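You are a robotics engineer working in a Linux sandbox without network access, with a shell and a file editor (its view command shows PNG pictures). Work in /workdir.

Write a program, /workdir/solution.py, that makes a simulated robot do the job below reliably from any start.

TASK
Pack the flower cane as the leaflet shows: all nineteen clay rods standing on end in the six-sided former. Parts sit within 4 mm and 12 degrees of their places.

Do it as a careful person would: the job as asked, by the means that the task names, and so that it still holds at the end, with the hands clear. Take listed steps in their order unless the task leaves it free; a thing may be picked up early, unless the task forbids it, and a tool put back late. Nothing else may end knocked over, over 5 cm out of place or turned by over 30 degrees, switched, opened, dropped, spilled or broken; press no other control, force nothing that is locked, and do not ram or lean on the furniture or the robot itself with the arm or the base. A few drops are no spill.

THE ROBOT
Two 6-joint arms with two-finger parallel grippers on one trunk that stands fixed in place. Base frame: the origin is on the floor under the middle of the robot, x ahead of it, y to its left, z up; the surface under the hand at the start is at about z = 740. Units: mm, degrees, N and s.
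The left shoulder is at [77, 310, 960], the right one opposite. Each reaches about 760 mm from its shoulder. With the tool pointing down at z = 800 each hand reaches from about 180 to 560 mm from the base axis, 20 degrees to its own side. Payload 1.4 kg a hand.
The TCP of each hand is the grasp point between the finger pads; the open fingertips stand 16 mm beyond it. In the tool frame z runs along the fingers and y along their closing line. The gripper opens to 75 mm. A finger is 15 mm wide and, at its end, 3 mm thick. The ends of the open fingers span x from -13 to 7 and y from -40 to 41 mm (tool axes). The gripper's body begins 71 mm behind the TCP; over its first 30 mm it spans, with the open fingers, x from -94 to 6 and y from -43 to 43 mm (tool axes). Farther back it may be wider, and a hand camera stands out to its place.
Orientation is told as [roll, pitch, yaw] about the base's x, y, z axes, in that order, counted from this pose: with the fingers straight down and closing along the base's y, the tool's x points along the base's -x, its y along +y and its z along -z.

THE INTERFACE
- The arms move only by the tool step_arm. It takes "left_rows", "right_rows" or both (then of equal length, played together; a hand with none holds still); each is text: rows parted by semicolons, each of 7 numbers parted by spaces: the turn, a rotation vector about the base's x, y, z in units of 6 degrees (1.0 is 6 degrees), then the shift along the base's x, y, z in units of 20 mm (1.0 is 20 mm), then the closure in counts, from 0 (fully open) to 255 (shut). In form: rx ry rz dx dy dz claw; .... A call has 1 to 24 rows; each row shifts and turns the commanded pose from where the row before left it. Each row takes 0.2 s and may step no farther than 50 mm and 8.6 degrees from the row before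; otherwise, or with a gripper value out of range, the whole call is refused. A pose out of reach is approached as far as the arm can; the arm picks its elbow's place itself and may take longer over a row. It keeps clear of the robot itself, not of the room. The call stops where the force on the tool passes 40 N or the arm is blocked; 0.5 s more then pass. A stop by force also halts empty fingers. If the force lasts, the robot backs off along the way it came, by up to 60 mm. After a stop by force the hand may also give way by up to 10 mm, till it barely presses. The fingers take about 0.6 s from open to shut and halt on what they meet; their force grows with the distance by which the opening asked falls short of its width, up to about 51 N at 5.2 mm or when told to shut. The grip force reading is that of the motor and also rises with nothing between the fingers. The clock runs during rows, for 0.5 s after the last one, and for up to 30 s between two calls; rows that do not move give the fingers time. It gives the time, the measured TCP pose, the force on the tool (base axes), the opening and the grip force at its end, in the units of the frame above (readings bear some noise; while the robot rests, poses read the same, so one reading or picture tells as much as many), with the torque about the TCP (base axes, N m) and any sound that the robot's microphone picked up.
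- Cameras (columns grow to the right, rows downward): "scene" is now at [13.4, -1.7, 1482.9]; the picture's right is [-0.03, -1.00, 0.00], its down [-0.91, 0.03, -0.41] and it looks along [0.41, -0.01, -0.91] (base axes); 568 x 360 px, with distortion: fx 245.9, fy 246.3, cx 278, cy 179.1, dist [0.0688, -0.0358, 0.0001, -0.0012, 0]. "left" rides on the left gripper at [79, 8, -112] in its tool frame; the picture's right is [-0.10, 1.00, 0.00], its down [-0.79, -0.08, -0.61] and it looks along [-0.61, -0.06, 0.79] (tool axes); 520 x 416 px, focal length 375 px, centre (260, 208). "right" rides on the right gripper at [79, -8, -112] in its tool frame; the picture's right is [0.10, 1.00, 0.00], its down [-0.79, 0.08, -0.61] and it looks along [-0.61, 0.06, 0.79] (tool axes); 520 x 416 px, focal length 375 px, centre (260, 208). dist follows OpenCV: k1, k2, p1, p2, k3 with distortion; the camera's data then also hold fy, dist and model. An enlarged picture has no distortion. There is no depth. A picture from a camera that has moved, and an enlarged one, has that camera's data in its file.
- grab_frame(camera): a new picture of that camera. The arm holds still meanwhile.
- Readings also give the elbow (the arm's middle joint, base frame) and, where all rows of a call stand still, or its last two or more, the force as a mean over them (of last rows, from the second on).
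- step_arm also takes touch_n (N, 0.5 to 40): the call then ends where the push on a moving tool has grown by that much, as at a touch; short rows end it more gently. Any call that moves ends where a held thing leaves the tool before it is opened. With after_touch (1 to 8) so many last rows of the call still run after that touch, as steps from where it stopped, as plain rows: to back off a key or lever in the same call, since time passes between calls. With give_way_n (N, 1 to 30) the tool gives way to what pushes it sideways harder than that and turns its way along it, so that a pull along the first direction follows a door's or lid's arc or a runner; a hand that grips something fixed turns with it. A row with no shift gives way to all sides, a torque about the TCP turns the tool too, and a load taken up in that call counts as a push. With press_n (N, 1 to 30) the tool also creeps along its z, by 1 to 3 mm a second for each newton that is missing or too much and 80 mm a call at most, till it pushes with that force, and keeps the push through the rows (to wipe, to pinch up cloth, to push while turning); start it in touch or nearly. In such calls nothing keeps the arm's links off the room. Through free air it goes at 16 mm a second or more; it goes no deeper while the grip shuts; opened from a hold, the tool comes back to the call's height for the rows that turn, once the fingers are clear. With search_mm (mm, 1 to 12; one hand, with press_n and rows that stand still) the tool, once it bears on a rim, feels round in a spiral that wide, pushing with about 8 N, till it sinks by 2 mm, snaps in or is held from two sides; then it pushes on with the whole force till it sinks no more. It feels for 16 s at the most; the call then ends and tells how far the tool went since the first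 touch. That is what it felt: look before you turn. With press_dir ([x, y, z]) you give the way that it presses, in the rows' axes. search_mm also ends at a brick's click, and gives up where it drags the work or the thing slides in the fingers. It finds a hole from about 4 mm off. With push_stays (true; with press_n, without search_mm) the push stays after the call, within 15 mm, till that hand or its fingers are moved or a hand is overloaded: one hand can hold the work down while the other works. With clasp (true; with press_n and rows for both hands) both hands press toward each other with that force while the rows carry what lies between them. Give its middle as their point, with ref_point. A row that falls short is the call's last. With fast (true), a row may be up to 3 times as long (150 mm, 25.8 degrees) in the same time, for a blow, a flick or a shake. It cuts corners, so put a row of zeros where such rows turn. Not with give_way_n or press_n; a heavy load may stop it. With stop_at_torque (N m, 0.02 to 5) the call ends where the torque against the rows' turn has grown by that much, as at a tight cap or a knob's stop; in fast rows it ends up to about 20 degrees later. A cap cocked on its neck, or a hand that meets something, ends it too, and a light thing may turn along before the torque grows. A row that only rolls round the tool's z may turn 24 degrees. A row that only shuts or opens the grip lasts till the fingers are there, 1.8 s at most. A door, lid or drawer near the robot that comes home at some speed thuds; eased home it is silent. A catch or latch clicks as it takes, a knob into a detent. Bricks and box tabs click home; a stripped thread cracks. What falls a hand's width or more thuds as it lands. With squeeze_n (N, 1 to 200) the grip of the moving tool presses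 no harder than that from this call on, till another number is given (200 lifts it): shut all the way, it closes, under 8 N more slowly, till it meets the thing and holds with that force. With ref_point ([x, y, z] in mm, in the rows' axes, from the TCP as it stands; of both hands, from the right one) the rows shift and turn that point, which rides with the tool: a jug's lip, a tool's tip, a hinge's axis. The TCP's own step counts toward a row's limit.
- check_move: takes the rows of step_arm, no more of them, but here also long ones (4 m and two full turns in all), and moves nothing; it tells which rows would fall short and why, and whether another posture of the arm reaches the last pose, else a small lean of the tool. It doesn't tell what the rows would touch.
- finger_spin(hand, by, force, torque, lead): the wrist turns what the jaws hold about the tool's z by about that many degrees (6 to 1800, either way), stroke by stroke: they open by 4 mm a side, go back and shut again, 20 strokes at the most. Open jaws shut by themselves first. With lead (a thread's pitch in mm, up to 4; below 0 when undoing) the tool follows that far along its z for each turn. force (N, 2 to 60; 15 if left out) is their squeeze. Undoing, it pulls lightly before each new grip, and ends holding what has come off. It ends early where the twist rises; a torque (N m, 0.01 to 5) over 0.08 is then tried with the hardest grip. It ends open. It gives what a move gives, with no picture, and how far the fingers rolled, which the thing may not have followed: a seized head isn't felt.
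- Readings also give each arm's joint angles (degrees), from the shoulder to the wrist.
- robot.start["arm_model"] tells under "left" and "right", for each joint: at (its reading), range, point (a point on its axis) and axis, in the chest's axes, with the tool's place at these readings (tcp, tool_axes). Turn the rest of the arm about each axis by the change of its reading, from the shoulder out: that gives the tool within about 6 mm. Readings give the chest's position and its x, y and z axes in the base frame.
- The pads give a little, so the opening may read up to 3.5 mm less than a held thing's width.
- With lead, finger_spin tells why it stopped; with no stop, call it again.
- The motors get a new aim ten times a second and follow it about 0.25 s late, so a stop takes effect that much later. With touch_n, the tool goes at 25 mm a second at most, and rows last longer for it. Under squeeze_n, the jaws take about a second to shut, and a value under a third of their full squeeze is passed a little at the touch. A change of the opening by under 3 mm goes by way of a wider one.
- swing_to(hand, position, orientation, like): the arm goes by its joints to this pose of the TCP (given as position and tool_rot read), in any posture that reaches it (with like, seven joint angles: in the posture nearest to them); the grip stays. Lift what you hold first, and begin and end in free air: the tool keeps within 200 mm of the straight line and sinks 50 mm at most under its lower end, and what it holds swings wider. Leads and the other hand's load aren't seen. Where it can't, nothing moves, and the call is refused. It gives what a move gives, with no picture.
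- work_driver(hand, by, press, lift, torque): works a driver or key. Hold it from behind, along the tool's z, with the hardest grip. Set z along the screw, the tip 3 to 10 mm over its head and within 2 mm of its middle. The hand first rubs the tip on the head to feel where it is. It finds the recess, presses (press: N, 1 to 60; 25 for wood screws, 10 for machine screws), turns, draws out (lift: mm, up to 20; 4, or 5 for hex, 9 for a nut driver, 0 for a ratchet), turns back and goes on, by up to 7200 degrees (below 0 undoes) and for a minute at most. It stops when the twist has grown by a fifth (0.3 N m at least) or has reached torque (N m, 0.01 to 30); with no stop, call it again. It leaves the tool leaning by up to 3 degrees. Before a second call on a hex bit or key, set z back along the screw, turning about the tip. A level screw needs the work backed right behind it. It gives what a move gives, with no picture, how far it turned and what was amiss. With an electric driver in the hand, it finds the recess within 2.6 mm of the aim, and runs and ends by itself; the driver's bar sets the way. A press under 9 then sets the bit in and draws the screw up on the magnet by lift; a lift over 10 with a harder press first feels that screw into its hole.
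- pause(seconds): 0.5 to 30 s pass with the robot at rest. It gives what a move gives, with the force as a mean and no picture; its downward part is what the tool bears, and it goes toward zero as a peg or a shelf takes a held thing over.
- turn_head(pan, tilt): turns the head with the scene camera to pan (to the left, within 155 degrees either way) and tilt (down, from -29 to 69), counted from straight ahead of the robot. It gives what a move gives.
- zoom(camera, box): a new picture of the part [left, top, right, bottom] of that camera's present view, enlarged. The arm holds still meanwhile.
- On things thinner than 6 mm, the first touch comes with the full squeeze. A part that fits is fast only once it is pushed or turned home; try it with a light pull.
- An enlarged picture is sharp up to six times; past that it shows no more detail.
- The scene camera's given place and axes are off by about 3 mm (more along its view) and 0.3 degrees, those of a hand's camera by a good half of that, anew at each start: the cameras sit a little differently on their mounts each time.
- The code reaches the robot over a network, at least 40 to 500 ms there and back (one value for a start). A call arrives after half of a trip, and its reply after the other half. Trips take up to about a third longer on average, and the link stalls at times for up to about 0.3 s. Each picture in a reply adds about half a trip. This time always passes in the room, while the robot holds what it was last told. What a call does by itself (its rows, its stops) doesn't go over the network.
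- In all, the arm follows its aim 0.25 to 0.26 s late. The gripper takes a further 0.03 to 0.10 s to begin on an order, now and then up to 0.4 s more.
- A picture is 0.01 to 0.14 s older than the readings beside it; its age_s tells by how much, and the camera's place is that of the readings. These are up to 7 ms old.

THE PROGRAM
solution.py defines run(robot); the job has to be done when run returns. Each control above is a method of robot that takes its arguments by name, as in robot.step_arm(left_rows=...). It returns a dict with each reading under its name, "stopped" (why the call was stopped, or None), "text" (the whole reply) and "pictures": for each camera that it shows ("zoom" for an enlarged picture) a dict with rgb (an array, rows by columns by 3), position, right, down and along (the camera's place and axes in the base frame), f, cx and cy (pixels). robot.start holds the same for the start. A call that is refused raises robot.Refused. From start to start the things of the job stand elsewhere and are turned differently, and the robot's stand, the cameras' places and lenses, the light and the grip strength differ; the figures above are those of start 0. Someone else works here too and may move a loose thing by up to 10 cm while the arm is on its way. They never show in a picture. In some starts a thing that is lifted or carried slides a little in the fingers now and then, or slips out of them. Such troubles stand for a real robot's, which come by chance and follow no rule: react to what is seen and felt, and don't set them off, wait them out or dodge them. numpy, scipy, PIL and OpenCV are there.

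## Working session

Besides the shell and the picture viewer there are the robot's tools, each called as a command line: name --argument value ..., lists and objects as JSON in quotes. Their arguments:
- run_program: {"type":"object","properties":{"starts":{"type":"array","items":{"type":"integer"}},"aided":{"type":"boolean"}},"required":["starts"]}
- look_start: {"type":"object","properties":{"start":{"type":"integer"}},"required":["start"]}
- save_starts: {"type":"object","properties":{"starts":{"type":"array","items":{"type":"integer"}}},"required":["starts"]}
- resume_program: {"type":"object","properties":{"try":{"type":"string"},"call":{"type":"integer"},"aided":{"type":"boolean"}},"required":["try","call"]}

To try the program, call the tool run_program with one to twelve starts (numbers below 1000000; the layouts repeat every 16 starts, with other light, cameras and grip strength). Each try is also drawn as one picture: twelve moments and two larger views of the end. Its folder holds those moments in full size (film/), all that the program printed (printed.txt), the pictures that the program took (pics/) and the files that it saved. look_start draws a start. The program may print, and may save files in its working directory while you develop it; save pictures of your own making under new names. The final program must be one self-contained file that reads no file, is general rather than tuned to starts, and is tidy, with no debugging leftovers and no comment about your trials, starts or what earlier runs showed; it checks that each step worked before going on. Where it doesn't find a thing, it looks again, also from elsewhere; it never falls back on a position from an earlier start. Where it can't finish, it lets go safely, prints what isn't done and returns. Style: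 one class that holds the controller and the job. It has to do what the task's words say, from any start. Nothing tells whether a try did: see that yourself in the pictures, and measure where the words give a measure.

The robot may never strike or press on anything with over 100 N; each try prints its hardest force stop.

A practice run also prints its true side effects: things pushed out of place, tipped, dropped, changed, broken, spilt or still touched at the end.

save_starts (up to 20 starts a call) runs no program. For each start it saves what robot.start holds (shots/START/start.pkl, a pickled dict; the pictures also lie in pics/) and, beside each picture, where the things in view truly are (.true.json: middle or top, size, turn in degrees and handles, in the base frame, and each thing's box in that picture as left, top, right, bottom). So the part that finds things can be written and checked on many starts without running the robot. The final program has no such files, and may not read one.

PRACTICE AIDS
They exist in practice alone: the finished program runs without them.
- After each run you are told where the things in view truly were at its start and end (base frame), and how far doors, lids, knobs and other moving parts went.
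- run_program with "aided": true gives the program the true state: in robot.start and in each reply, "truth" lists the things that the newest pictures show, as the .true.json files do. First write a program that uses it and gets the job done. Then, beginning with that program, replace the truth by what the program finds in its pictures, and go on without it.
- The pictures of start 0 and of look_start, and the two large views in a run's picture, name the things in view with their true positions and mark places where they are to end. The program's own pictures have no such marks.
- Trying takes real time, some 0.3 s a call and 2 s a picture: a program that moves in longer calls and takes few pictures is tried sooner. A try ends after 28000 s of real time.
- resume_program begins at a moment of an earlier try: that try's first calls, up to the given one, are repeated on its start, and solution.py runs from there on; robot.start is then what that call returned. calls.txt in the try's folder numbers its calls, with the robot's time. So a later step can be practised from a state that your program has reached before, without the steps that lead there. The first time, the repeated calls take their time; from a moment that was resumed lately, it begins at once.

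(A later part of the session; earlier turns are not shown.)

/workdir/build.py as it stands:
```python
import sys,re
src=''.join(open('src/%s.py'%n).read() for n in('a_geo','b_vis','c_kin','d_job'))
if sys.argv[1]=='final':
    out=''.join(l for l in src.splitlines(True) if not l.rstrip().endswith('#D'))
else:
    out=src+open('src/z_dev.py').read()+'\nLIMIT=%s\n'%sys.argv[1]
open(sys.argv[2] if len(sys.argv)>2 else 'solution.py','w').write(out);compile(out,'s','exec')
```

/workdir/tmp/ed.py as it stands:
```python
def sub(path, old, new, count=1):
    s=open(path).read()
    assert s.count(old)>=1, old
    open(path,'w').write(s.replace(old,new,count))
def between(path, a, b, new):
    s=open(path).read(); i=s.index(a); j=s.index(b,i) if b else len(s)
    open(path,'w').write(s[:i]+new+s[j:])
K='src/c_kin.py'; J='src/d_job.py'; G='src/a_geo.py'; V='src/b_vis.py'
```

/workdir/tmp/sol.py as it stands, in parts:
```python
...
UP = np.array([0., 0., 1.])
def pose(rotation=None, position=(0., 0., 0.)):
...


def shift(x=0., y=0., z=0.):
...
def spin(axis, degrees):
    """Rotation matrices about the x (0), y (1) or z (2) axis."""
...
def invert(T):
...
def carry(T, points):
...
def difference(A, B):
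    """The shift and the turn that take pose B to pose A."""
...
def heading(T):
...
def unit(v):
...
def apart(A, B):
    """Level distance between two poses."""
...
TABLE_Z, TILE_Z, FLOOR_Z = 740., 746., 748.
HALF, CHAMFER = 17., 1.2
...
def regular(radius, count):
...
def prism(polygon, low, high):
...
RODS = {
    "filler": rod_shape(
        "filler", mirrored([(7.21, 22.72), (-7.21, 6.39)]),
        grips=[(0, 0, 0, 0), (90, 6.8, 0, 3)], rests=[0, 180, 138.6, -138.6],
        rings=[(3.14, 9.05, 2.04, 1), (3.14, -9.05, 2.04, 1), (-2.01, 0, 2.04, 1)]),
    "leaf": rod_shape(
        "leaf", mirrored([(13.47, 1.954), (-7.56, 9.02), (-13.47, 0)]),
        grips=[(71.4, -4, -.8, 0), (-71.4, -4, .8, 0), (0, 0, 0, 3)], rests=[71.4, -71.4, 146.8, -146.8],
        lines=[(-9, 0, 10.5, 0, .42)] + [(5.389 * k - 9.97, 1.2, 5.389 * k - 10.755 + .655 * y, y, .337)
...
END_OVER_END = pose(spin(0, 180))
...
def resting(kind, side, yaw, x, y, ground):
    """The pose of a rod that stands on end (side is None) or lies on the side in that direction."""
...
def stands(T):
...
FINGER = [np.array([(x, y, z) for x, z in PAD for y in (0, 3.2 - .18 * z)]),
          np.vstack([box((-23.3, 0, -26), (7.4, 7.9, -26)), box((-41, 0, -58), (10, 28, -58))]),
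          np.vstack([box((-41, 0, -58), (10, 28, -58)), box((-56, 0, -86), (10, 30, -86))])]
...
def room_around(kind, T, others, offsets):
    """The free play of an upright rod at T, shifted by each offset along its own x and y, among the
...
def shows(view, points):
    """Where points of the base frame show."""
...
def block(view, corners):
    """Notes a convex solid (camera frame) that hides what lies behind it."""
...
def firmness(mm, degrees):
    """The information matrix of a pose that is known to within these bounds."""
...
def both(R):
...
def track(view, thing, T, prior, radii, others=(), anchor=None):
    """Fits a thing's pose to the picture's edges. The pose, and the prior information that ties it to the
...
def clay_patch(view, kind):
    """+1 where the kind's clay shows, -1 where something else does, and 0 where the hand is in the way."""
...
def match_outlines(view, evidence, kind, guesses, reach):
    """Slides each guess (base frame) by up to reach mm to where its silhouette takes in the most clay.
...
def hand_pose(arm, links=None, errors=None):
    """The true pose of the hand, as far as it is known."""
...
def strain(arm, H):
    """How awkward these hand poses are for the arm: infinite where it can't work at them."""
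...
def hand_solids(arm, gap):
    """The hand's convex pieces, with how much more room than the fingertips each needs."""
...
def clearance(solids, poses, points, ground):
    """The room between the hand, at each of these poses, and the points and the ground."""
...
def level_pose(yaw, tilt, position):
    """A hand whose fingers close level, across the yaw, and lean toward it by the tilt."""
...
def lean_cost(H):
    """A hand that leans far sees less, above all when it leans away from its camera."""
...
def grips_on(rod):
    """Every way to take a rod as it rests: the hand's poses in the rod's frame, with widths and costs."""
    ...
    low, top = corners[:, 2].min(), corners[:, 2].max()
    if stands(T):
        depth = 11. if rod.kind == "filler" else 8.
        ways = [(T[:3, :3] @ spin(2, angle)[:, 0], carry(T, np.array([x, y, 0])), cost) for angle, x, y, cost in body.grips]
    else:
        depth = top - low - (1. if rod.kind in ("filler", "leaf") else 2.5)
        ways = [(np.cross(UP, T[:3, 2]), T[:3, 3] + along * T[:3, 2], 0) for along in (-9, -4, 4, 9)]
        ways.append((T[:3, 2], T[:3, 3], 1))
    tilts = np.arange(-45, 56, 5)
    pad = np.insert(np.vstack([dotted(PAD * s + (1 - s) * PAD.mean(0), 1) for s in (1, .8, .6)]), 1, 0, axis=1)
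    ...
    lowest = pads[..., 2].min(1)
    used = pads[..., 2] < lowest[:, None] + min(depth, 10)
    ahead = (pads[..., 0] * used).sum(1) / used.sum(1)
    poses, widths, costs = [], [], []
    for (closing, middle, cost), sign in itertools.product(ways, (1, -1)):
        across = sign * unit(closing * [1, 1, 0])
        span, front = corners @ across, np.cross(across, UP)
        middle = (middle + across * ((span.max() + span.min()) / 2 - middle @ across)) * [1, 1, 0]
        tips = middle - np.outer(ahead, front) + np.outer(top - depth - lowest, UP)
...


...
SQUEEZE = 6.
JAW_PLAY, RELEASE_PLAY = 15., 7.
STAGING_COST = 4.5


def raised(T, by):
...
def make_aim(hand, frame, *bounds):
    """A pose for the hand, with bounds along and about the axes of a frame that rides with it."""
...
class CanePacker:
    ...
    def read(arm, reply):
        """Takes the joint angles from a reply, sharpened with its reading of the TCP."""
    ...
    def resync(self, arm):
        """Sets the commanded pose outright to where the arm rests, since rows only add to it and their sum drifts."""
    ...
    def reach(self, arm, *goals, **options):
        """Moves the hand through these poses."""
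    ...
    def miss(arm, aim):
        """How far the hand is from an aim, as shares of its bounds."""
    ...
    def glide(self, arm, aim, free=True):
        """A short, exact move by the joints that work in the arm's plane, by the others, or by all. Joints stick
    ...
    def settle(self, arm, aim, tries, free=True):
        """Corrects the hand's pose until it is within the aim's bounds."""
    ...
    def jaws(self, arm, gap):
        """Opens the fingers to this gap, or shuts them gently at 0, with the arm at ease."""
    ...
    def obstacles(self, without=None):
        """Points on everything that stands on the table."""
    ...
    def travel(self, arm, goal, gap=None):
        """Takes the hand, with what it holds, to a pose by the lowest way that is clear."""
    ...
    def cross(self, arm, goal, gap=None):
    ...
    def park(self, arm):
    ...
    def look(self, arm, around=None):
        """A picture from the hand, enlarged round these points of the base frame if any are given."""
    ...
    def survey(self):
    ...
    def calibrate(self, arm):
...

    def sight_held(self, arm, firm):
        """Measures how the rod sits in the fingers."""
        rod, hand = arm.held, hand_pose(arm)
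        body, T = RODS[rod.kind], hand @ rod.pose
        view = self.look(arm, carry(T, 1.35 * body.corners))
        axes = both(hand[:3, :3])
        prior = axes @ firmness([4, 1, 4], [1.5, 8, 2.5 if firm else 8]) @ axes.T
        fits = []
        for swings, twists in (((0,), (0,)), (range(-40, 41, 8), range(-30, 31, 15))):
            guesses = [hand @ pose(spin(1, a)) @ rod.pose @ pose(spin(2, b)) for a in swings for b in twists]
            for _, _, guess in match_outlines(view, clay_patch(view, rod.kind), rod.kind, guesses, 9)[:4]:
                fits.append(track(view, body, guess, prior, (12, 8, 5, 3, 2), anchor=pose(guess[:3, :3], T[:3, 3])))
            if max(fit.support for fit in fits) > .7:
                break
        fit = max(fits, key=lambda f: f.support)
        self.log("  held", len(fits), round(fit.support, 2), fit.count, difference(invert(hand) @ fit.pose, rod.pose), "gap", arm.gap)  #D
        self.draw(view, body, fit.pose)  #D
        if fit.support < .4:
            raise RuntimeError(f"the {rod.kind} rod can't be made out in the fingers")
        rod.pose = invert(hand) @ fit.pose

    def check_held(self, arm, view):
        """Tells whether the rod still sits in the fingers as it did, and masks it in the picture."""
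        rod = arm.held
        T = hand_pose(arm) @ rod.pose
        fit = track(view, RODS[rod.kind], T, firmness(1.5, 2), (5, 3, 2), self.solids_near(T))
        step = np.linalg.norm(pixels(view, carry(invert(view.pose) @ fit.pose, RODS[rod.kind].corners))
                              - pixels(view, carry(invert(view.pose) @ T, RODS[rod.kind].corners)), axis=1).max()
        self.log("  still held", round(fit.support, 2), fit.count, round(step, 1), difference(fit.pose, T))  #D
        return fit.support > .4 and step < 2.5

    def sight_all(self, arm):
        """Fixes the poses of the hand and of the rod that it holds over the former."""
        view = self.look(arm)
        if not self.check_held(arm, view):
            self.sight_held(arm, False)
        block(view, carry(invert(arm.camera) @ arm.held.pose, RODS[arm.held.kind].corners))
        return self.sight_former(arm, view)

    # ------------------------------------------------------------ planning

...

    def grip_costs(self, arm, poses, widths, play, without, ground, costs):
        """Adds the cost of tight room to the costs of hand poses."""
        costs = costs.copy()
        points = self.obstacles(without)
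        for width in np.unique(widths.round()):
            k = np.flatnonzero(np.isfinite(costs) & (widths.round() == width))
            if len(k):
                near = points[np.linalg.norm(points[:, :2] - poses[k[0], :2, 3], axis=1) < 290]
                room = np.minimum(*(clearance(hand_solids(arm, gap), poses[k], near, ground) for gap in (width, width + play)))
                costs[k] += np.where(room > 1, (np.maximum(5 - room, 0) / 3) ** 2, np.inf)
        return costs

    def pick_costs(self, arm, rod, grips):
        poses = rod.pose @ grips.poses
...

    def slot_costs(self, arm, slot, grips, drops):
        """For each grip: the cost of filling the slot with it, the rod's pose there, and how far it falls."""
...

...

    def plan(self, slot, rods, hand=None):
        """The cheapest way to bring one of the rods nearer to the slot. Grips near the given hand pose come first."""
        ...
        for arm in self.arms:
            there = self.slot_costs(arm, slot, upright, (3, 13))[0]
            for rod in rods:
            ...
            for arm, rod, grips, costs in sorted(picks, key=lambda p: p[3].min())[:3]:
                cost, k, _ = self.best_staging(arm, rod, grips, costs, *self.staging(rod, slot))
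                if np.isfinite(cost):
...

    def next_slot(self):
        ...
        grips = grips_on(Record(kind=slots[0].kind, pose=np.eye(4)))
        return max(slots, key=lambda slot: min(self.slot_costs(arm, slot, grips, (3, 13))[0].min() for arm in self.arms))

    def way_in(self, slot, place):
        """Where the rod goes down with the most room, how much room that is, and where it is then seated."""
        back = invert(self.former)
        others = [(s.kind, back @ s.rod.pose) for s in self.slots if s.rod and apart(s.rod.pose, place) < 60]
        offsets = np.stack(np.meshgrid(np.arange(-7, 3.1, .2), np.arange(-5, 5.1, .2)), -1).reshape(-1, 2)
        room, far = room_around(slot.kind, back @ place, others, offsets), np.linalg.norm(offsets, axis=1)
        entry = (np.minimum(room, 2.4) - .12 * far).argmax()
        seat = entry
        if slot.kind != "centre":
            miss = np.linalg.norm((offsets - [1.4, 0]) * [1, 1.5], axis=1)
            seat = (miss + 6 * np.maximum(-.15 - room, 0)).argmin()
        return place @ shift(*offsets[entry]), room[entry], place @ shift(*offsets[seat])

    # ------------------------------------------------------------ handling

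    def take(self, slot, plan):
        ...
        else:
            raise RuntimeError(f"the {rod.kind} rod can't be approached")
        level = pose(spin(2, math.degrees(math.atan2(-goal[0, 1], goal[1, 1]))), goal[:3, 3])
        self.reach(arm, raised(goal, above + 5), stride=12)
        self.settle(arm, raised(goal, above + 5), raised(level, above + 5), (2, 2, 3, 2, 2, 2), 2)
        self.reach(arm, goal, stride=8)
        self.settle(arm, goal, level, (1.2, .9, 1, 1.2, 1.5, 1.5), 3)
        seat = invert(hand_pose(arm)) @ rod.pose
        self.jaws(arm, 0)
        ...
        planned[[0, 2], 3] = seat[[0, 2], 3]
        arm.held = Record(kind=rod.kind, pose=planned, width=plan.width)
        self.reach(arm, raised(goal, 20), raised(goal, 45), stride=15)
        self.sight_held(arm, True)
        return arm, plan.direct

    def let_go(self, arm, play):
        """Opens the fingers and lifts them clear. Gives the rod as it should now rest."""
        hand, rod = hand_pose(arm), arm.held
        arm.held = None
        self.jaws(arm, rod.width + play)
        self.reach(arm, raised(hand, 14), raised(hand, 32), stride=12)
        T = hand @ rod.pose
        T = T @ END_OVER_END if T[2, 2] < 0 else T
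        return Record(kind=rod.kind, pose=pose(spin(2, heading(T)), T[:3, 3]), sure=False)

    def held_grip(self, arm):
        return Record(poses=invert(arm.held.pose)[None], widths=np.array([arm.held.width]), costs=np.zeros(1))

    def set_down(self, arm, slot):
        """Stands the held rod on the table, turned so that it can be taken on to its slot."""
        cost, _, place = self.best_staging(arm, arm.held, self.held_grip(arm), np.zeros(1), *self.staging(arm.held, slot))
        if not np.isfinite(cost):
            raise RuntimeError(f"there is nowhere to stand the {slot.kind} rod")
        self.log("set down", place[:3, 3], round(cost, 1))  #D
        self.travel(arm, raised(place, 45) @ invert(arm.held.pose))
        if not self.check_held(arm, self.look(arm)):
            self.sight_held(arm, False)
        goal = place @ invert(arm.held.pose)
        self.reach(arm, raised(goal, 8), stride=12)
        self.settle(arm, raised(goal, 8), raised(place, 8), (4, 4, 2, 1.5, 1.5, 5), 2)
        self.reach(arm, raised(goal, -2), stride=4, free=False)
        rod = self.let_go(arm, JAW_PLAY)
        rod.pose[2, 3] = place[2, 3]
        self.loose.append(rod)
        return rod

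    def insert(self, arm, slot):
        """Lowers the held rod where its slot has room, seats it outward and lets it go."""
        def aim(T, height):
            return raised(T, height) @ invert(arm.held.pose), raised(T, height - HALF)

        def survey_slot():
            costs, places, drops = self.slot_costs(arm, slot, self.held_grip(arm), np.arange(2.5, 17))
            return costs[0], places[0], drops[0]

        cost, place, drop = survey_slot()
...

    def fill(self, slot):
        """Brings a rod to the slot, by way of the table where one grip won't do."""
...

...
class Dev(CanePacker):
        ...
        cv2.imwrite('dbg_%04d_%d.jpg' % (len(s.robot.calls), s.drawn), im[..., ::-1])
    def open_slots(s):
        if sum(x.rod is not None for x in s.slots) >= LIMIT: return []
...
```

```bash
cd /workdir && python - <<'E'
exec(open('tmp/ed.py').read())
sub(G,"grips=[(71.4, -4, -.8, 0), (-71.4, -4, .8, 0), (0, 0, 0, 3)]","grips=[(0, 0, 0, 0), (71.4, -4, -.8, .3), (-71.4, -4, .8, .3)]")
between(K,'    if stands(T):\n        depth','    tilts = np.arange','''    if stands(T):
        depth = 11. if rod.kind == "filler" else 8.
        ways = [(T[:3, :3] @ spin(2, angle)[:, 0], carry(T, np.array([x, y, 0])), depth, cost) for angle, x, y, cost in body.grips]
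    else:
        depth = top - low - (1. if rod.kind in ("filler", "leaf") else 2.5)
        ways = [(np.cross(UP, T[:3, 2]), T[:3, 3] + along * T[:3, 2], depth, 0) for along in (-9, -4, 4, 9)]
        ways.append((T[:3, 2], T[:3, 3], min(depth, 12), 1))
''')
between(K,'    used = pads[..., 2]','        across = sign','''    poses, widths, costs = [], [], []
    for (closing, middle, depth, cost), sign in itertools.product(ways, (1, -1)):
        used = pads[..., 2] < lowest[:, None] + min(depth, 10)
        ahead = (pads[..., 0] * used).sum(1) / used.sum(1)
''')
s=open(K).read()
s+='''

def grip_depths(grips):
    """How far the fingers reach down past the top of an upright rod."""
    return HALF - carry(grips.poses, FINGER[0])[..., 2].min(-1)
'''
open(K,'w').write(s)
sub(J,'''JAW_PLAY, RELEASE_PLAY = 15., 7.
STAGING_COST = 4.5
''','''JAW_PLAY, RELEASE_PLAY = 15., 9.
STAGING_COST = 4.5

# For each kind: how far beyond its place a rod is pushed outward, and by how much it may fall short of that
# or be off to the side when it is let go.
SEATING = {"filler": (.6, 1.1, .65), "leaf": (1., 1.6, .9), "petal": (2., 2., 1.1), "centre": (0., 1.5, 1.5)}
''')
between(J,'    def grip_costs(','    def pick_costs','''    def grip_costs(self, arm, poses, widths, play, without, ground, costs):
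        """Adds the cost of tight room to the costs of hand poses."""
        costs = costs.copy()
        points = self.obstacles(without)
        for width in np.unique(widths.round()):
            k = np.flatnonzero(np.isfinite(costs) & (widths.round() == width))
            if len(k):
                near = points[np.linalg.norm(points[:, None, :2] - poses[k[::8], :2, 3], axis=2).min(1) < 290]
                room = np.minimum(*(clearance(hand_solids(arm, gap), poses[k], near, ground) for gap in (width, width + play)))
                costs[k] += np.where(room > 1, (np.maximum(5 - room, 0) / 3) ** 2, np.inf)
        return costs

''')
sub(J,"near = points[np.linalg.norm(points[:, None, :2] - poses[k[::8], :2, 3], axis=2).min(1) < 290]","near = points[np.linalg.norm(points[:, None, :2] - poses[k, :2, 3], axis=2).min(1) < 260]")
between(J,'    def slot_costs(','    def plan(','''    def slot_costs(self, arm, slot, grips):
        """For each grip: the cost of filling the slot with it, the rod's pose there, and how far it falls. Only
        fillers leave the fingers room to go down. The others slide the last way between their neighbours, which
        should keep them from tipping along the pads."""
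        turns = np.arange(0, 360, 15) if slot.kind == "centre" else np.zeros(1)
        places = self.former @ slot.place @ pose(spin(2, turns))
        poses = places[:, None] @ grips.poses
        costs = np.maximum(strain(arm, raised(poses, 5)), strain(arm, raised(poses, 50))) + lean_cost(poses)
        best, each = costs.argmin(0), np.arange(len(grips.poses))
        poses, costs, drops = poses[best, each], costs[best, each] + grips.costs, np.ones(len(best))
        if slot.kind != "filler":
            drops = grip_depths(grips) + 1.8
            others = [(s.kind, s.place) for s in self.slots if s.rod]
            along = 3 * unit(np.cross(grips.poses[:, :3, 1], UP))[:, :2]
            costs += 9 * (np.maximum(*(room_around(slot.kind, slot.place, others, a) for a in (along, -along))) > -.3)
        poses[:, 2, 3] += drops + 2
        return self.grip_costs(arm, poses, grips.widths, RELEASE_PLAY, None, FLOOR_Z, costs), places[best], drops

    def stages(self, rod, slot):
        """Frames on the table at which a rod can be put down on the way to its slot, and the ways it can rest
        in them, each with the cost of what is then left to do. A lying rod may be laid where it is easier to
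        stand up."""
        others = [other.pose for other in self.loose if other is not rod]
        spots = [s for s in self.spots if all(np.linalg.norm(s[:2] - T[:2, 3]) > 65 for T in others)]
        frames = np.array([pose(spin(2, yaw), s) for s in spots for yaw in range(0, 360, 30)]).reshape(-1, 4, 4)
        upright = shift(z=HALF)
        grips = grips_on(Record(kind=rod.kind, pose=upright))
        left = 30 + np.abs(frames[:, 1, 3] - self.former[1, 3]) / 20
        for arm in self.arms:
            costs = self.slot_costs(arm, slot, grips)[0]
            k = np.argsort(costs)[:40]
            poses = frames[:, None] @ upright @ grips.poses[k]
            left = np.minimum(left, (strain(arm, poses) + .5 * lean_cost(poses) + costs[k]).min(1))
        rests = [(upright, left), (upright @ END_OVER_END, left)]
        if not stands(rod.pose) and spots:
            side = min(RODS[rod.kind].rests, key=lambda a: rod.pose[2, :3] @ spin(2, a)[:, 0])
            more = np.full(len(frames), np.inf)
            for arm, yaw in itertools.product(self.arms, (0, 180)):
                poses = frames @ level_pose(yaw, 42, (0, 0, 6))
                costs = strain(arm, poses)
                costs[np.argsort(costs)[120:]] = np.inf
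                more = np.minimum(more, self.grip_costs(arm, poses, np.full(len(poses), 30), JAW_PLAY, rod, TABLE_Z, costs))
            rests.append((resting(rod.kind, side, 0, 0, 0, 0), more + left.min() + 2 * STAGING_COST))
        return frames, rests

    def best_staging(self, arm, rod, grips, costs, frames, rests):
        """The cheapest way to put a rod down: its cost, the grip's index, and the rod's poses when it is let go
        and at rest. The hand can hardly turn a lying rod quite upright, so that it may be let go leaning a little."""
        options = [(np.inf, None, None, None)]
        low_parts = np.vstack([corners for corners, extra in hand_solids(arm, 30) if extra == 5])
        for (rest, left), lean in itertools.product(rests, (0, -4, 4, -8, 8)):
            if lean and (stands(rod.pose) or not stands(rest)):
                continue
            hands = rest @ grips.poses @ pose(spin(1, lean))
            usable = (carry(hands, low_parts)[..., 2].min(1) > 13) & (hands[:, 2, 2] < -.5) & (np.abs(hands[:, 2, 1]) < .3)
            k = np.argsort(np.where(usable, costs, np.inf))[:80]
            k = k[usable[k] & np.isfinite(costs[k])]
            if len(k) and len(frames):
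                poses = frames[:, None] @ hands[k]
                total = (strain(arm, poses) + .3 * lean_cost(poses) + costs[k] + left[:, None] + (lean / 6) ** 2
                         + apart(frames, rod.pose)[:, None] / 400 + STAGING_COST)
                i, j = np.unravel_index(np.argsort(total, axis=None)[:150], total.shape)
                total = self.grip_costs(arm, poses[i, j], grips.widths[k[j]], JAW_PLAY, rod, TABLE_Z, total[i, j])
                i, j = i[total.argmin()], j[total.argmin()]
                options.append((total.min(), k[j], poses[i, j] @ invert(grips.poses[k[j]]), frames[i] @ rest))
        return min(options, key=lambda option: option[0])

''')
sub(J,"there = self.slot_costs(arm, slot, upright, (3, 13))[0]","there = self.slot_costs(arm, slot, upright)[0]")
sub(J,"cost, k, _ = self.best_staging(arm, rod, grips, costs, *self.staging(rod, slot))","cost, k, _, _ = self.best_staging(arm, rod, grips, costs, *self.stages(rod, slot))")
sub(J,"self.slot_costs(arm, slot, grips, (3, 13))[0].min()","self.slot_costs(arm, slot, grips)[0].min()")
between(J,'    def way_in(','    # ------------------------------------------------------------ handling','''    def way_in(self, slot, place):
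        """Where the rod goes down with the most room, how much room that is, and where it is then pushed to."""
        back = invert(self.former)
        others = [(s.kind, back @ s.rod.pose) for s in self.slots if s.rod and apart(s.rod.pose, place) < 60]
        offsets = np.stack(np.meshgrid(np.arange(-7, 3.1, .2), np.arange(-5, 5.1, .2)), -1).reshape(-1, 2)
        room = room_around(slot.kind, back @ place, others, offsets)
        k = (np.minimum(room, 2.4) - .12 * np.linalg.norm(offsets, axis=1)).argmax()
        seat = offsets[k] if slot.kind == "centre" else (SEATING[slot.kind][0], offsets[k, 1] * (room[k] < 1.2))
        return place @ shift(*offsets[k]), room[k], place @ shift(*seat)

''')
between(J,'        level = pose(spin(2, math.degrees(math.atan2(-goal','        seat = invert(hand_pose','''        level = pose(spin(2, math.degrees(math.atan2(-goal[0, 1], goal[1, 1]))), goal[:3, 3])
        self.resync(arm)
        self.settle(arm, make_aim(raised(goal, above + 5), raised(level, above + 5), 2.5, 1.5, 4, 1.5, 2, 1.5), 3)
        self.settle(arm, make_aim(goal, level, 1.6, 1.3, 1.1, 1.2, 2, 1.5), 4, stands(rod.pose))
''')
sub(J,"arm.held = Record(kind=rod.kind, pose=planned, width=plan.width)","arm.held = Record(kind=rod.kind, pose=planned, width=plan.width, source=rod)")
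between(J,'    def let_go(','    def fill(','''    def let_go(self, arm, play):
        """Opens the fingers and lifts them clear."""
        hand, width = hand_pose(arm), arm.held.width
        self.jaws(arm, width + play)
        arm.held = None
        self.reach(arm, raised(hand, 14), raised(hand, 32), stride=12)

    @staticmethod
    def held_grip(arm):
        return Record(poses=invert(arm.held.pose)[None], widths=np.array([arm.held.width]), costs=np.zeros(1))

    def set_down(self, arm, slot):
        """Puts the held rod on the table, turned so that it can be taken on toward its slot."""
        rod = arm.held.source
        cost, _, place, rest = self.best_staging(arm, rod, self.held_grip(arm), np.zeros(1), *self.stages(rod, slot))
        if not np.isfinite(cost):
            raise RuntimeError(f"there is nowhere to put the {rod.kind} rod down")
        self.log("set down", place[:3, 3], round(cost, 1), "stands", stands(rest), "lean", np.linalg.norm(difference(place, rest)[3:]))  #D
        place = raised(place, TABLE_Z - carry(place, RODS[rod.kind].corners)[:, 2].min())
        self.travel(arm, raised(place, 45) @ invert(arm.held.pose))
        self.check_held(arm, self.look(arm))
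        self.settle(arm, make_aim(raised(place, 8) @ invert(arm.held.pose), raised(place, 8), 4, 4, 4, 1.5, 1.5, 2), 3)
        self.reach(arm, raised(place, -2.5) @ invert(arm.held.pose), stride=4, free=False)
        rod.pose, rod.sure = rest @ END_OVER_END if rest[2, 2] < -.9 else rest, False
        self.loose.append(rod)
        self.let_go(arm, JAW_PLAY)
        return rod

    def steer(self, arm, place, frame, bounds, tries, free=True):
        """Brings the held rod to a pose over the former, with a look before and after each correction."""
        for turn in range(tries + 1):
            self.sight_all(arm)
            aim = make_aim(place @ invert(arm.held.pose), frame, *np.multiply(bounds, 1 + .1 * turn))
            self.log("  steer", turn, self.miss(arm, aim) * aim.bounds)  #D
            if turn == tries or np.abs(self.miss(arm, aim)).max() <= 1:
                return
            self.settle(arm, aim, 3, free)

    def enter(self, arm, entry, room):
        """Lowers the held rod past its neighbours' tops. Tells whether it went in; if not, it is lifted off them."""
        def frame(place):
            return pose(spin(2, arm.reading[0]), place[:3, 3] - HALF * UP)

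        over, inside = raised(entry, 2 * HALF + 5), raised(entry, 2 * HALF - 7)
        side = float(np.clip(.5 * room, .45, 1.1))
        self.steer(arm, over, frame(over), (3, side, 3, .9, 2, 1.2), 4)
        self.glide(arm, make_aim(inside @ invert(arm.held.pose), frame(inside), .6, 1, 1.5, 2, 1, 2), room > 1.8)
        self.sight_all(arm)
        left = difference(hand_pose(arm) @ arm.held.pose, inside)
        self.log("  entered", left)  #D
        if left[2] > 3.6:
            self.reach(arm, raised(hand_pose(arm), 9), stride=6)
        return left[2] <= 3.6

    def insert(self, arm, slot):
        """Lowers the held rod where its slot has room, seats it outward and lets it go. Tells whether the grip
        allowed that."""
        self.resync(arm)
        for attempt in range(14):
            grip = self.held_grip(arm)
            cost, place, drop = (value[0] for value in self.slot_costs(arm, slot, grip))
            if not (np.isfinite(cost) and 3.5 < grip_depths(grip)[0] < (17 if slot.kind == "filler" else 12)):
                return False
            entry, room, seat = self.way_in(slot, place)
            self.log("insert cost %.1f drop %.1f room %.1f" % (cost, drop, room), (invert(place) @ entry)[:2, 3], (invert(place) @ seat)[:2, 3])  #D
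            if not attempt:
                self.travel(arm, raised(entry, 2 * HALF + 12) @ invert(arm.held.pose))
            if self.enter(arm, entry, room):
                break
        else:
            raise RuntimeError(f"the {slot.kind} rod doesn't go in")
        drop = self.slot_costs(arm, slot, self.held_grip(arm))[2][0]
        low, seat = raised(entry, drop + 5), raised(seat, drop)
        self.glide(arm, make_aim(low @ invert(arm.held.pose), low, 1, 1, 1.5, 1.5, 1.5, 1.5), room > 1.8)
        bounds = (*SEATING[slot.kind][1:], 1.4, 1.5, 1.5, 1.5)
        self.glide(arm, make_aim(seat @ invert(arm.held.pose), seat, *bounds), False)
        self.steer(arm, seat, seat, bounds, 5, False)
        T = hand_pose(arm) @ arm.held.pose
        self.log("  release", difference(invert(place) @ T, np.eye(4)), "depth", grip_depths(self.held_grip(arm)))  #D
        self.truth(slot, "held")  #D
        slot.rod = Record(kind=slot.kind, pose=pose(spin(2, heading(T)), (*T[:2, 3], FLOOR_Z + HALF)), sure=False)
        self.let_go(arm, RELEASE_PLAY)
        self.inspect(arm, slot)
        return True

    def inspect(self, arm, slot):
        """Measures the rods in the former."""
        view = self.look(arm, carry(self.former, prism(regular(50, 6), 15, 2 * HALF)))
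        rod, slot.rod = slot.rod, None
        self.loose.append(rod)
        self.sight_former(arm, view)
        self.loose.pop()
        slot.rod = rod
        for s in self.slots:
            if s.rod:
                starts = [s.rod.pose] + [raised(s.rod.pose @ shift(x), z) for x, z in ((-2.5, 0), (0, 4), (0, 8)) if s is slot]
                others = self.solids_near(s.rod.pose, s.rod)
                fits = [track(view, RODS[s.kind], T, firmness([1.5, 1.5, 1.5], [1, 1, 4]), (8, 5, 3, 2), others) for T in starts]
                fit = max(fits, key=lambda f: f.support)
                if s is slot: self.draw(view, RODS[s.kind], fit.pose, others)  #D
                if s is slot or np.abs(difference(fit.pose, s.rod.pose)[:2]).max() > .7 or (fit.count and fit.support < .4): self.log("  placed" if s is slot else "   other", s.kind, round(heading(s.place)), np.array([f.support for f in fits]), fit.count, difference(invert(self.former @ s.place) @ fit.pose, np.eye(4)))  #D
                if fit.support > .4 and fit.count > 25:
                    s.rod.pose = pose(spin(2, heading(fit.pose)), (*fit.pose[:2, 3], FLOOR_Z + HALF))
        self.truth(slot, "placed")  #D

''')
between(J,'    def sight_held(','    # ------------------------------------------------------------ planning','''    def sight_held(self, arm, firm):
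        """Measures how the rod sits in the fingers. Tells whether it was made out."""
        rod, hand = arm.held, hand_pose(arm)
        body, T = RODS[rod.kind], hand @ rod.pose
        view, others = self.look(arm, carry(T, 1.35 * body.corners)), self.solids_near(T)
        axes = both(hand[:3, :3])
        prior = axes @ firmness([4, 1, 4], [1.5, 8, 2.5 if firm else 6]) @ axes.T
        fits = [] if firm else [track(view, body, T, prior, (12, 8, 5, 3, 2), others)]
        for swings, twists in (((0,), (0,)), (range(-40, 41, 8), range(-30, 31, 15))):
            if any(fit.support > .7 for fit in fits):
                break
            guesses = [hand @ pose(spin(1, a)) @ rod.pose @ pose(spin(2, b)) for a in swings for b in twists]
            for _, _, guess in match_outlines(view, clay_patch(view, rod.kind), rod.kind, guesses, 9)[:4]:
                fits.append(track(view, body, guess, prior, (12, 8, 5, 3, 2), others, pose(guess[:3, :3], T[:3, 3])))
        fit = max(fits, key=lambda f: f.support)
        self.log("  held", len(fits), round(fit.support, 2), fit.count, difference(invert(hand) @ fit.pose, rod.pose), "gap", arm.gap)  #D
        self.draw(view, body, fit.pose, others)  #D
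        if fit.support > .45:
            rod.pose = invert(hand) @ fit.pose
        return fit.support > .45

    def check_held(self, arm, view):
        """Measures the held rod anew if a picture doesn't show it where it sat."""
        rod = arm.held
        if arm.gap < rod.width - 8:
            raise RuntimeError(f"the {rod.kind} rod has slipped out")
        T = hand_pose(arm) @ rod.pose
        fit = track(view, RODS[rod.kind], T, firmness(1.5, 2), (5, 3, 2), self.solids_near(T))
        step = np.linalg.norm(np.subtract(*(shows(view, carry(P, RODS[rod.kind].corners)) for P in (fit.pose, T))), axis=1).max()
        self.log("  still held", round(fit.support, 2), fit.count, round(step, 1), difference(fit.pose, T))  #D
        if fit.support < .45 or step > 2.5:
            self.sight_held(arm, False)

    def sight_all(self, arm):
        """Fixes the poses of the hand and of the rod that it holds over the former."""
        view = self.look(arm)
        self.check_held(arm, view)
        block(view, carry(invert(arm.camera) @ arm.held.pose, RODS[arm.held.kind].corners))
        if not self.sight_former(arm, view):
            raise RuntimeError("the former can't be made out")

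''')
sub(J,"        self.sight_held(arm, True)\n","        if not self.sight_held(arm, True):\n            raise RuntimeError(f\"the {rod.kind} rod can't be made out in the fingers\")\n")
sub('src/z_dev.py',"    def open_slots(s):",'''    def truth(s, slot, tag):
        tr = [c[2]['truth'] for c in s.robot.calls[-3:] if c[2].get('truth')]
        if not tr: return
        f = [t for t in s.robot.start['truth'] if 'former' in t['name']]
        if not f: return
        F = pose(spin(2, f[0]['yaw'] + 60 * round((heading(s.former) - f[0]['yaw']) / 60)), (*f[0]['centre'][:2], FLOOR_Z)); out = []
        for t in tr[-1]:
            if 'rod' not in t['name'] or np.hypot(*(np.array(t['centre'][:2]) - F[:2, 3])) > 70: continue
            x = min((x for x in s.slots if x.kind in t['name']), key=lambda x: np.linalg.norm((F @ x.place)[:2, 3] - t['centre'][:2]))
            d = carry(invert(F @ x.place), np.array(t['centre'], float))
            if x is slot or (tag == 'placed' and (np.linalg.norm(d) > 2.4 or t['tilt'] > 2)):
                out.append('%s %d %s yaw %d tilt %d' % (x.kind, round(heading(x.place)), d.round(1), (t['yaw'] - heading(F @ x.place) + 180) % 360 - 180, t['tilt']))
        s.log('  TRUE', tag, ' | '.join(out))
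    def open_slots(s):''')
E
cat > tmp/t_plan.py <<'E'
import sys,glob,os
os.system('python build.py 19 tmp/sol.py');exec(open('tmp/sol.py').read())
class Fake:
    Refused=KeyError
    def __init__(s,st,log):
        s.start=st;s.calls=[];s.P=[l for l in log if l[0]=='grab_frame'][0][2];s.Z=[l[2] for l in log if l[0]=='zoom' and l[1]['camera']=='scene']
    def turn_head(s,**k):pass
    def grab_frame(s,**k):return s.P
    def zoom(s,**k):return s.Z.pop(0)
for f in sorted(glob.glob('runs/01[01]*/log.pkl')):
    if sys.argv[1:] and f[14:17] not in sys.argv[1:]: continue
    st,log=pickle.load(open(f,'rb'));j=Dev(Fake(st,log));j.log=lambda *a:0;t0=time.time()
    for a in j.arms:a.parked=True
    j.survey();out=[]
    while j.open_slots():
        slot=j.next_slot();rods=[r for r in j.loose if r.kind==slot.kind];s=''
        for _ in range(4):
            try:p=j.plan(slot,rods)
            except RuntimeError as e: s+='FAIL';p=None;break
            for a in j.arms:a.parked=a is not p.arm
            s+=p.arm.side[0].upper()+'%d'%np.degrees(np.arcsin(-(p.rod.pose@p.grip)[2,0])).round()+('' if stands(p.rod.pose) else 'ly')+('w' if p.width>30 else 'n' if p.width<18 and slot.kind=='leaf' else '')
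            j.loose=[r for r in j.loose if r is not p.rod]
            if p.direct: s+=':%.0f'%p.cost;break
            g=Record(poses=p.grip[None],widths=np.array([p.width]),costs=np.zeros(1))
            c,_,pl,rest=j.best_staging(p.arm,p.rod,g,np.zeros(1),*j.stages(p.rod,slot));lean=np.linalg.norm(difference(pl,rest)[3:]);rest=rest@END_OVER_END if rest[2,2]<-.9 else rest
            rods=[Record(kind=slot.kind,pose=rest,sure=False)];j.loose+=rods;s+='>' if lean<1 else '(%.0f)>'%lean
        slot.rod=Record(kind=slot.kind,pose=j.former@slot.place);out.append(s)
    print(f[14:17],j.former[:2,3].round(),len(j.spots),'%.0fs'%(time.time()-t0),' '.join(out),flush=True)
E
python build.py 19 tmp/sol.py; export OMP_NUM_THREADS=1; (python tmp/t_plan.py 101 103 110 124 > tmp/o1.txt 2>&1 &) ; python tmp/t_plan.py 136 161 171 162; sleep 20; cat tmp/o1.txt
```

```text
136 [521.  54.] 53 25s R40:3 R35:2 R5>L30:2 R35:2 R30>L20:1 R40>L20:1 L-20:8 R35:2 R15>L25:1 L25:1 L20:1 R45ly(4)>L20:1 L0>R40:3 L0>L25:2 L25:1 L25:1 L20:1 L25:2 L45:4
161 [471. -47.] 49 29s L45:5 R0>R20:0 R20:0 R5>R10:0 R10:0 R0:0 R30:2 R-15:1 L-5:2 L0>R20:1 L25:2 R40ly(8)>R5:0 L5>L30:2 L40:6 L30:3 L35:2 L0>R15:1 L25:1 L25:1
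162 [ 470. -103.] 30 19s R0:2 R15:0 L35:3 R0:2 R5:0 R0:0 R20:1 R-15:3 R10:0 L0>R10:1 L35:3 L40:2 R0:2 R25:1 R25:2 R30:2 R40:3 L35:3 L35:2
171 [ 467. -154.] 26 29s R0:1 R10:0 R0>R10:0 R5:0 R10>R0:0 R10:0 R0>R10:0 R5:0 R15:0 L45:4 L45:4 L0>R5:1 R5:0 R5:0 R10:0 R20:2 R20:2 R25:2 L45ly(4)>R0:1
101 [ 468. -161.] 27 26s R10:1 R5:0 R0:0 R0:0 R0>R0:0 R5:0 R0>R10:0 R10:0 L45:4 L50:4 L0>R10:1 R40ly(8)>R0:0 R5:0 R0:0 R0:0 R5:1 R25:2 R30:2 L45:4
103 [465.   5.] 35 23s R25:1 R0>L25:1 R15:1 R0>L20:1 R0:1 L45:5 R35:3 L15:1 L20:0 R20:1 R-25:6 L-10:1 L20:1 L25:2 L25:1 L15:3 L20:1 L45ly(4)>L0:1 L20:0
110 [465.  50.] 46 45s R30:2 R25:1 R0>L20:1 R0>L10:1 L40:3 R15>L0:0 R45:4 R25:1 R-10:1 L5>L15:0 L10>L5:0 L20:1 L0:3 L20:1 L0:2 L15:1 L5:5 L20:1 L45lyw>L45ly(4)>L0:0
124 [462. -96.] 27 23s R0:2 R15:0 R0>R15:0 R0:2 R15:0 R15:0 R20:1 R-10:3 L10>R20:1 L-20:6 L35:2 R45ly(4)>R0:0 R0:0 R10:0 R10:0 R10:0 R20:1 R25:2 L30:2
```

```bash
cd /workdir && python - <<'E'
exec(open('tmp/ed.py').read())
between(J,'    def fill(','def run(robot)','''    def fill(self, slot):
        """Brings a rod to the slot, by way of the table where one grip won't do."""
        rods = [rod for rod in self.loose if rod.kind == slot.kind]
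        for _ in range(5):
            arm, direct = self.take(slot, self.plan(slot, rods))
            if direct and self.insert(arm, slot):
                return
            rods = [self.set_down(arm, slot)]
        raise RuntimeError(f"the {slot.kind} rod can't be brought to its place")

    def free_hands(self):
        """Brings the hands back empty into free air after a step that went wrong."""
        for arm in self.arms:
            if arm.held and arm.gap < arm.held.width - 8:
                arm.held = None
            if not arm.held and not arm.parked and arm.claw == 255 and arm.gap > 3:
                self.jaws(arm, arm.gap + JAW_PLAY)
            if not arm.parked:
                self.reach(arm, raised(hand_pose(arm), 30), stride=10)
            if arm.held:
                self.set_down(arm, next(slot for slot in self.slots if slot.kind == arm.held.kind and not slot.rod))

    def run(self):
        for arm in self.arms:
            self.resync(arm)
        for _ in range(5):
            try:
                self.free_hands()
                self.survey()
                for arm in self.arms:
                    if not arm.calibrated:
                        self.calibrate(arm)
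                while self.open_slots():
                    self.fill(self.next_slot())
                break
            except (RuntimeError, self.robot.Refused) as trouble:
                self.log("TROUBLE", trouble)  #D
        for arm in self.arms:
            self.park(arm)


''')
E
python build.py 19
```

```text
(no output)
```

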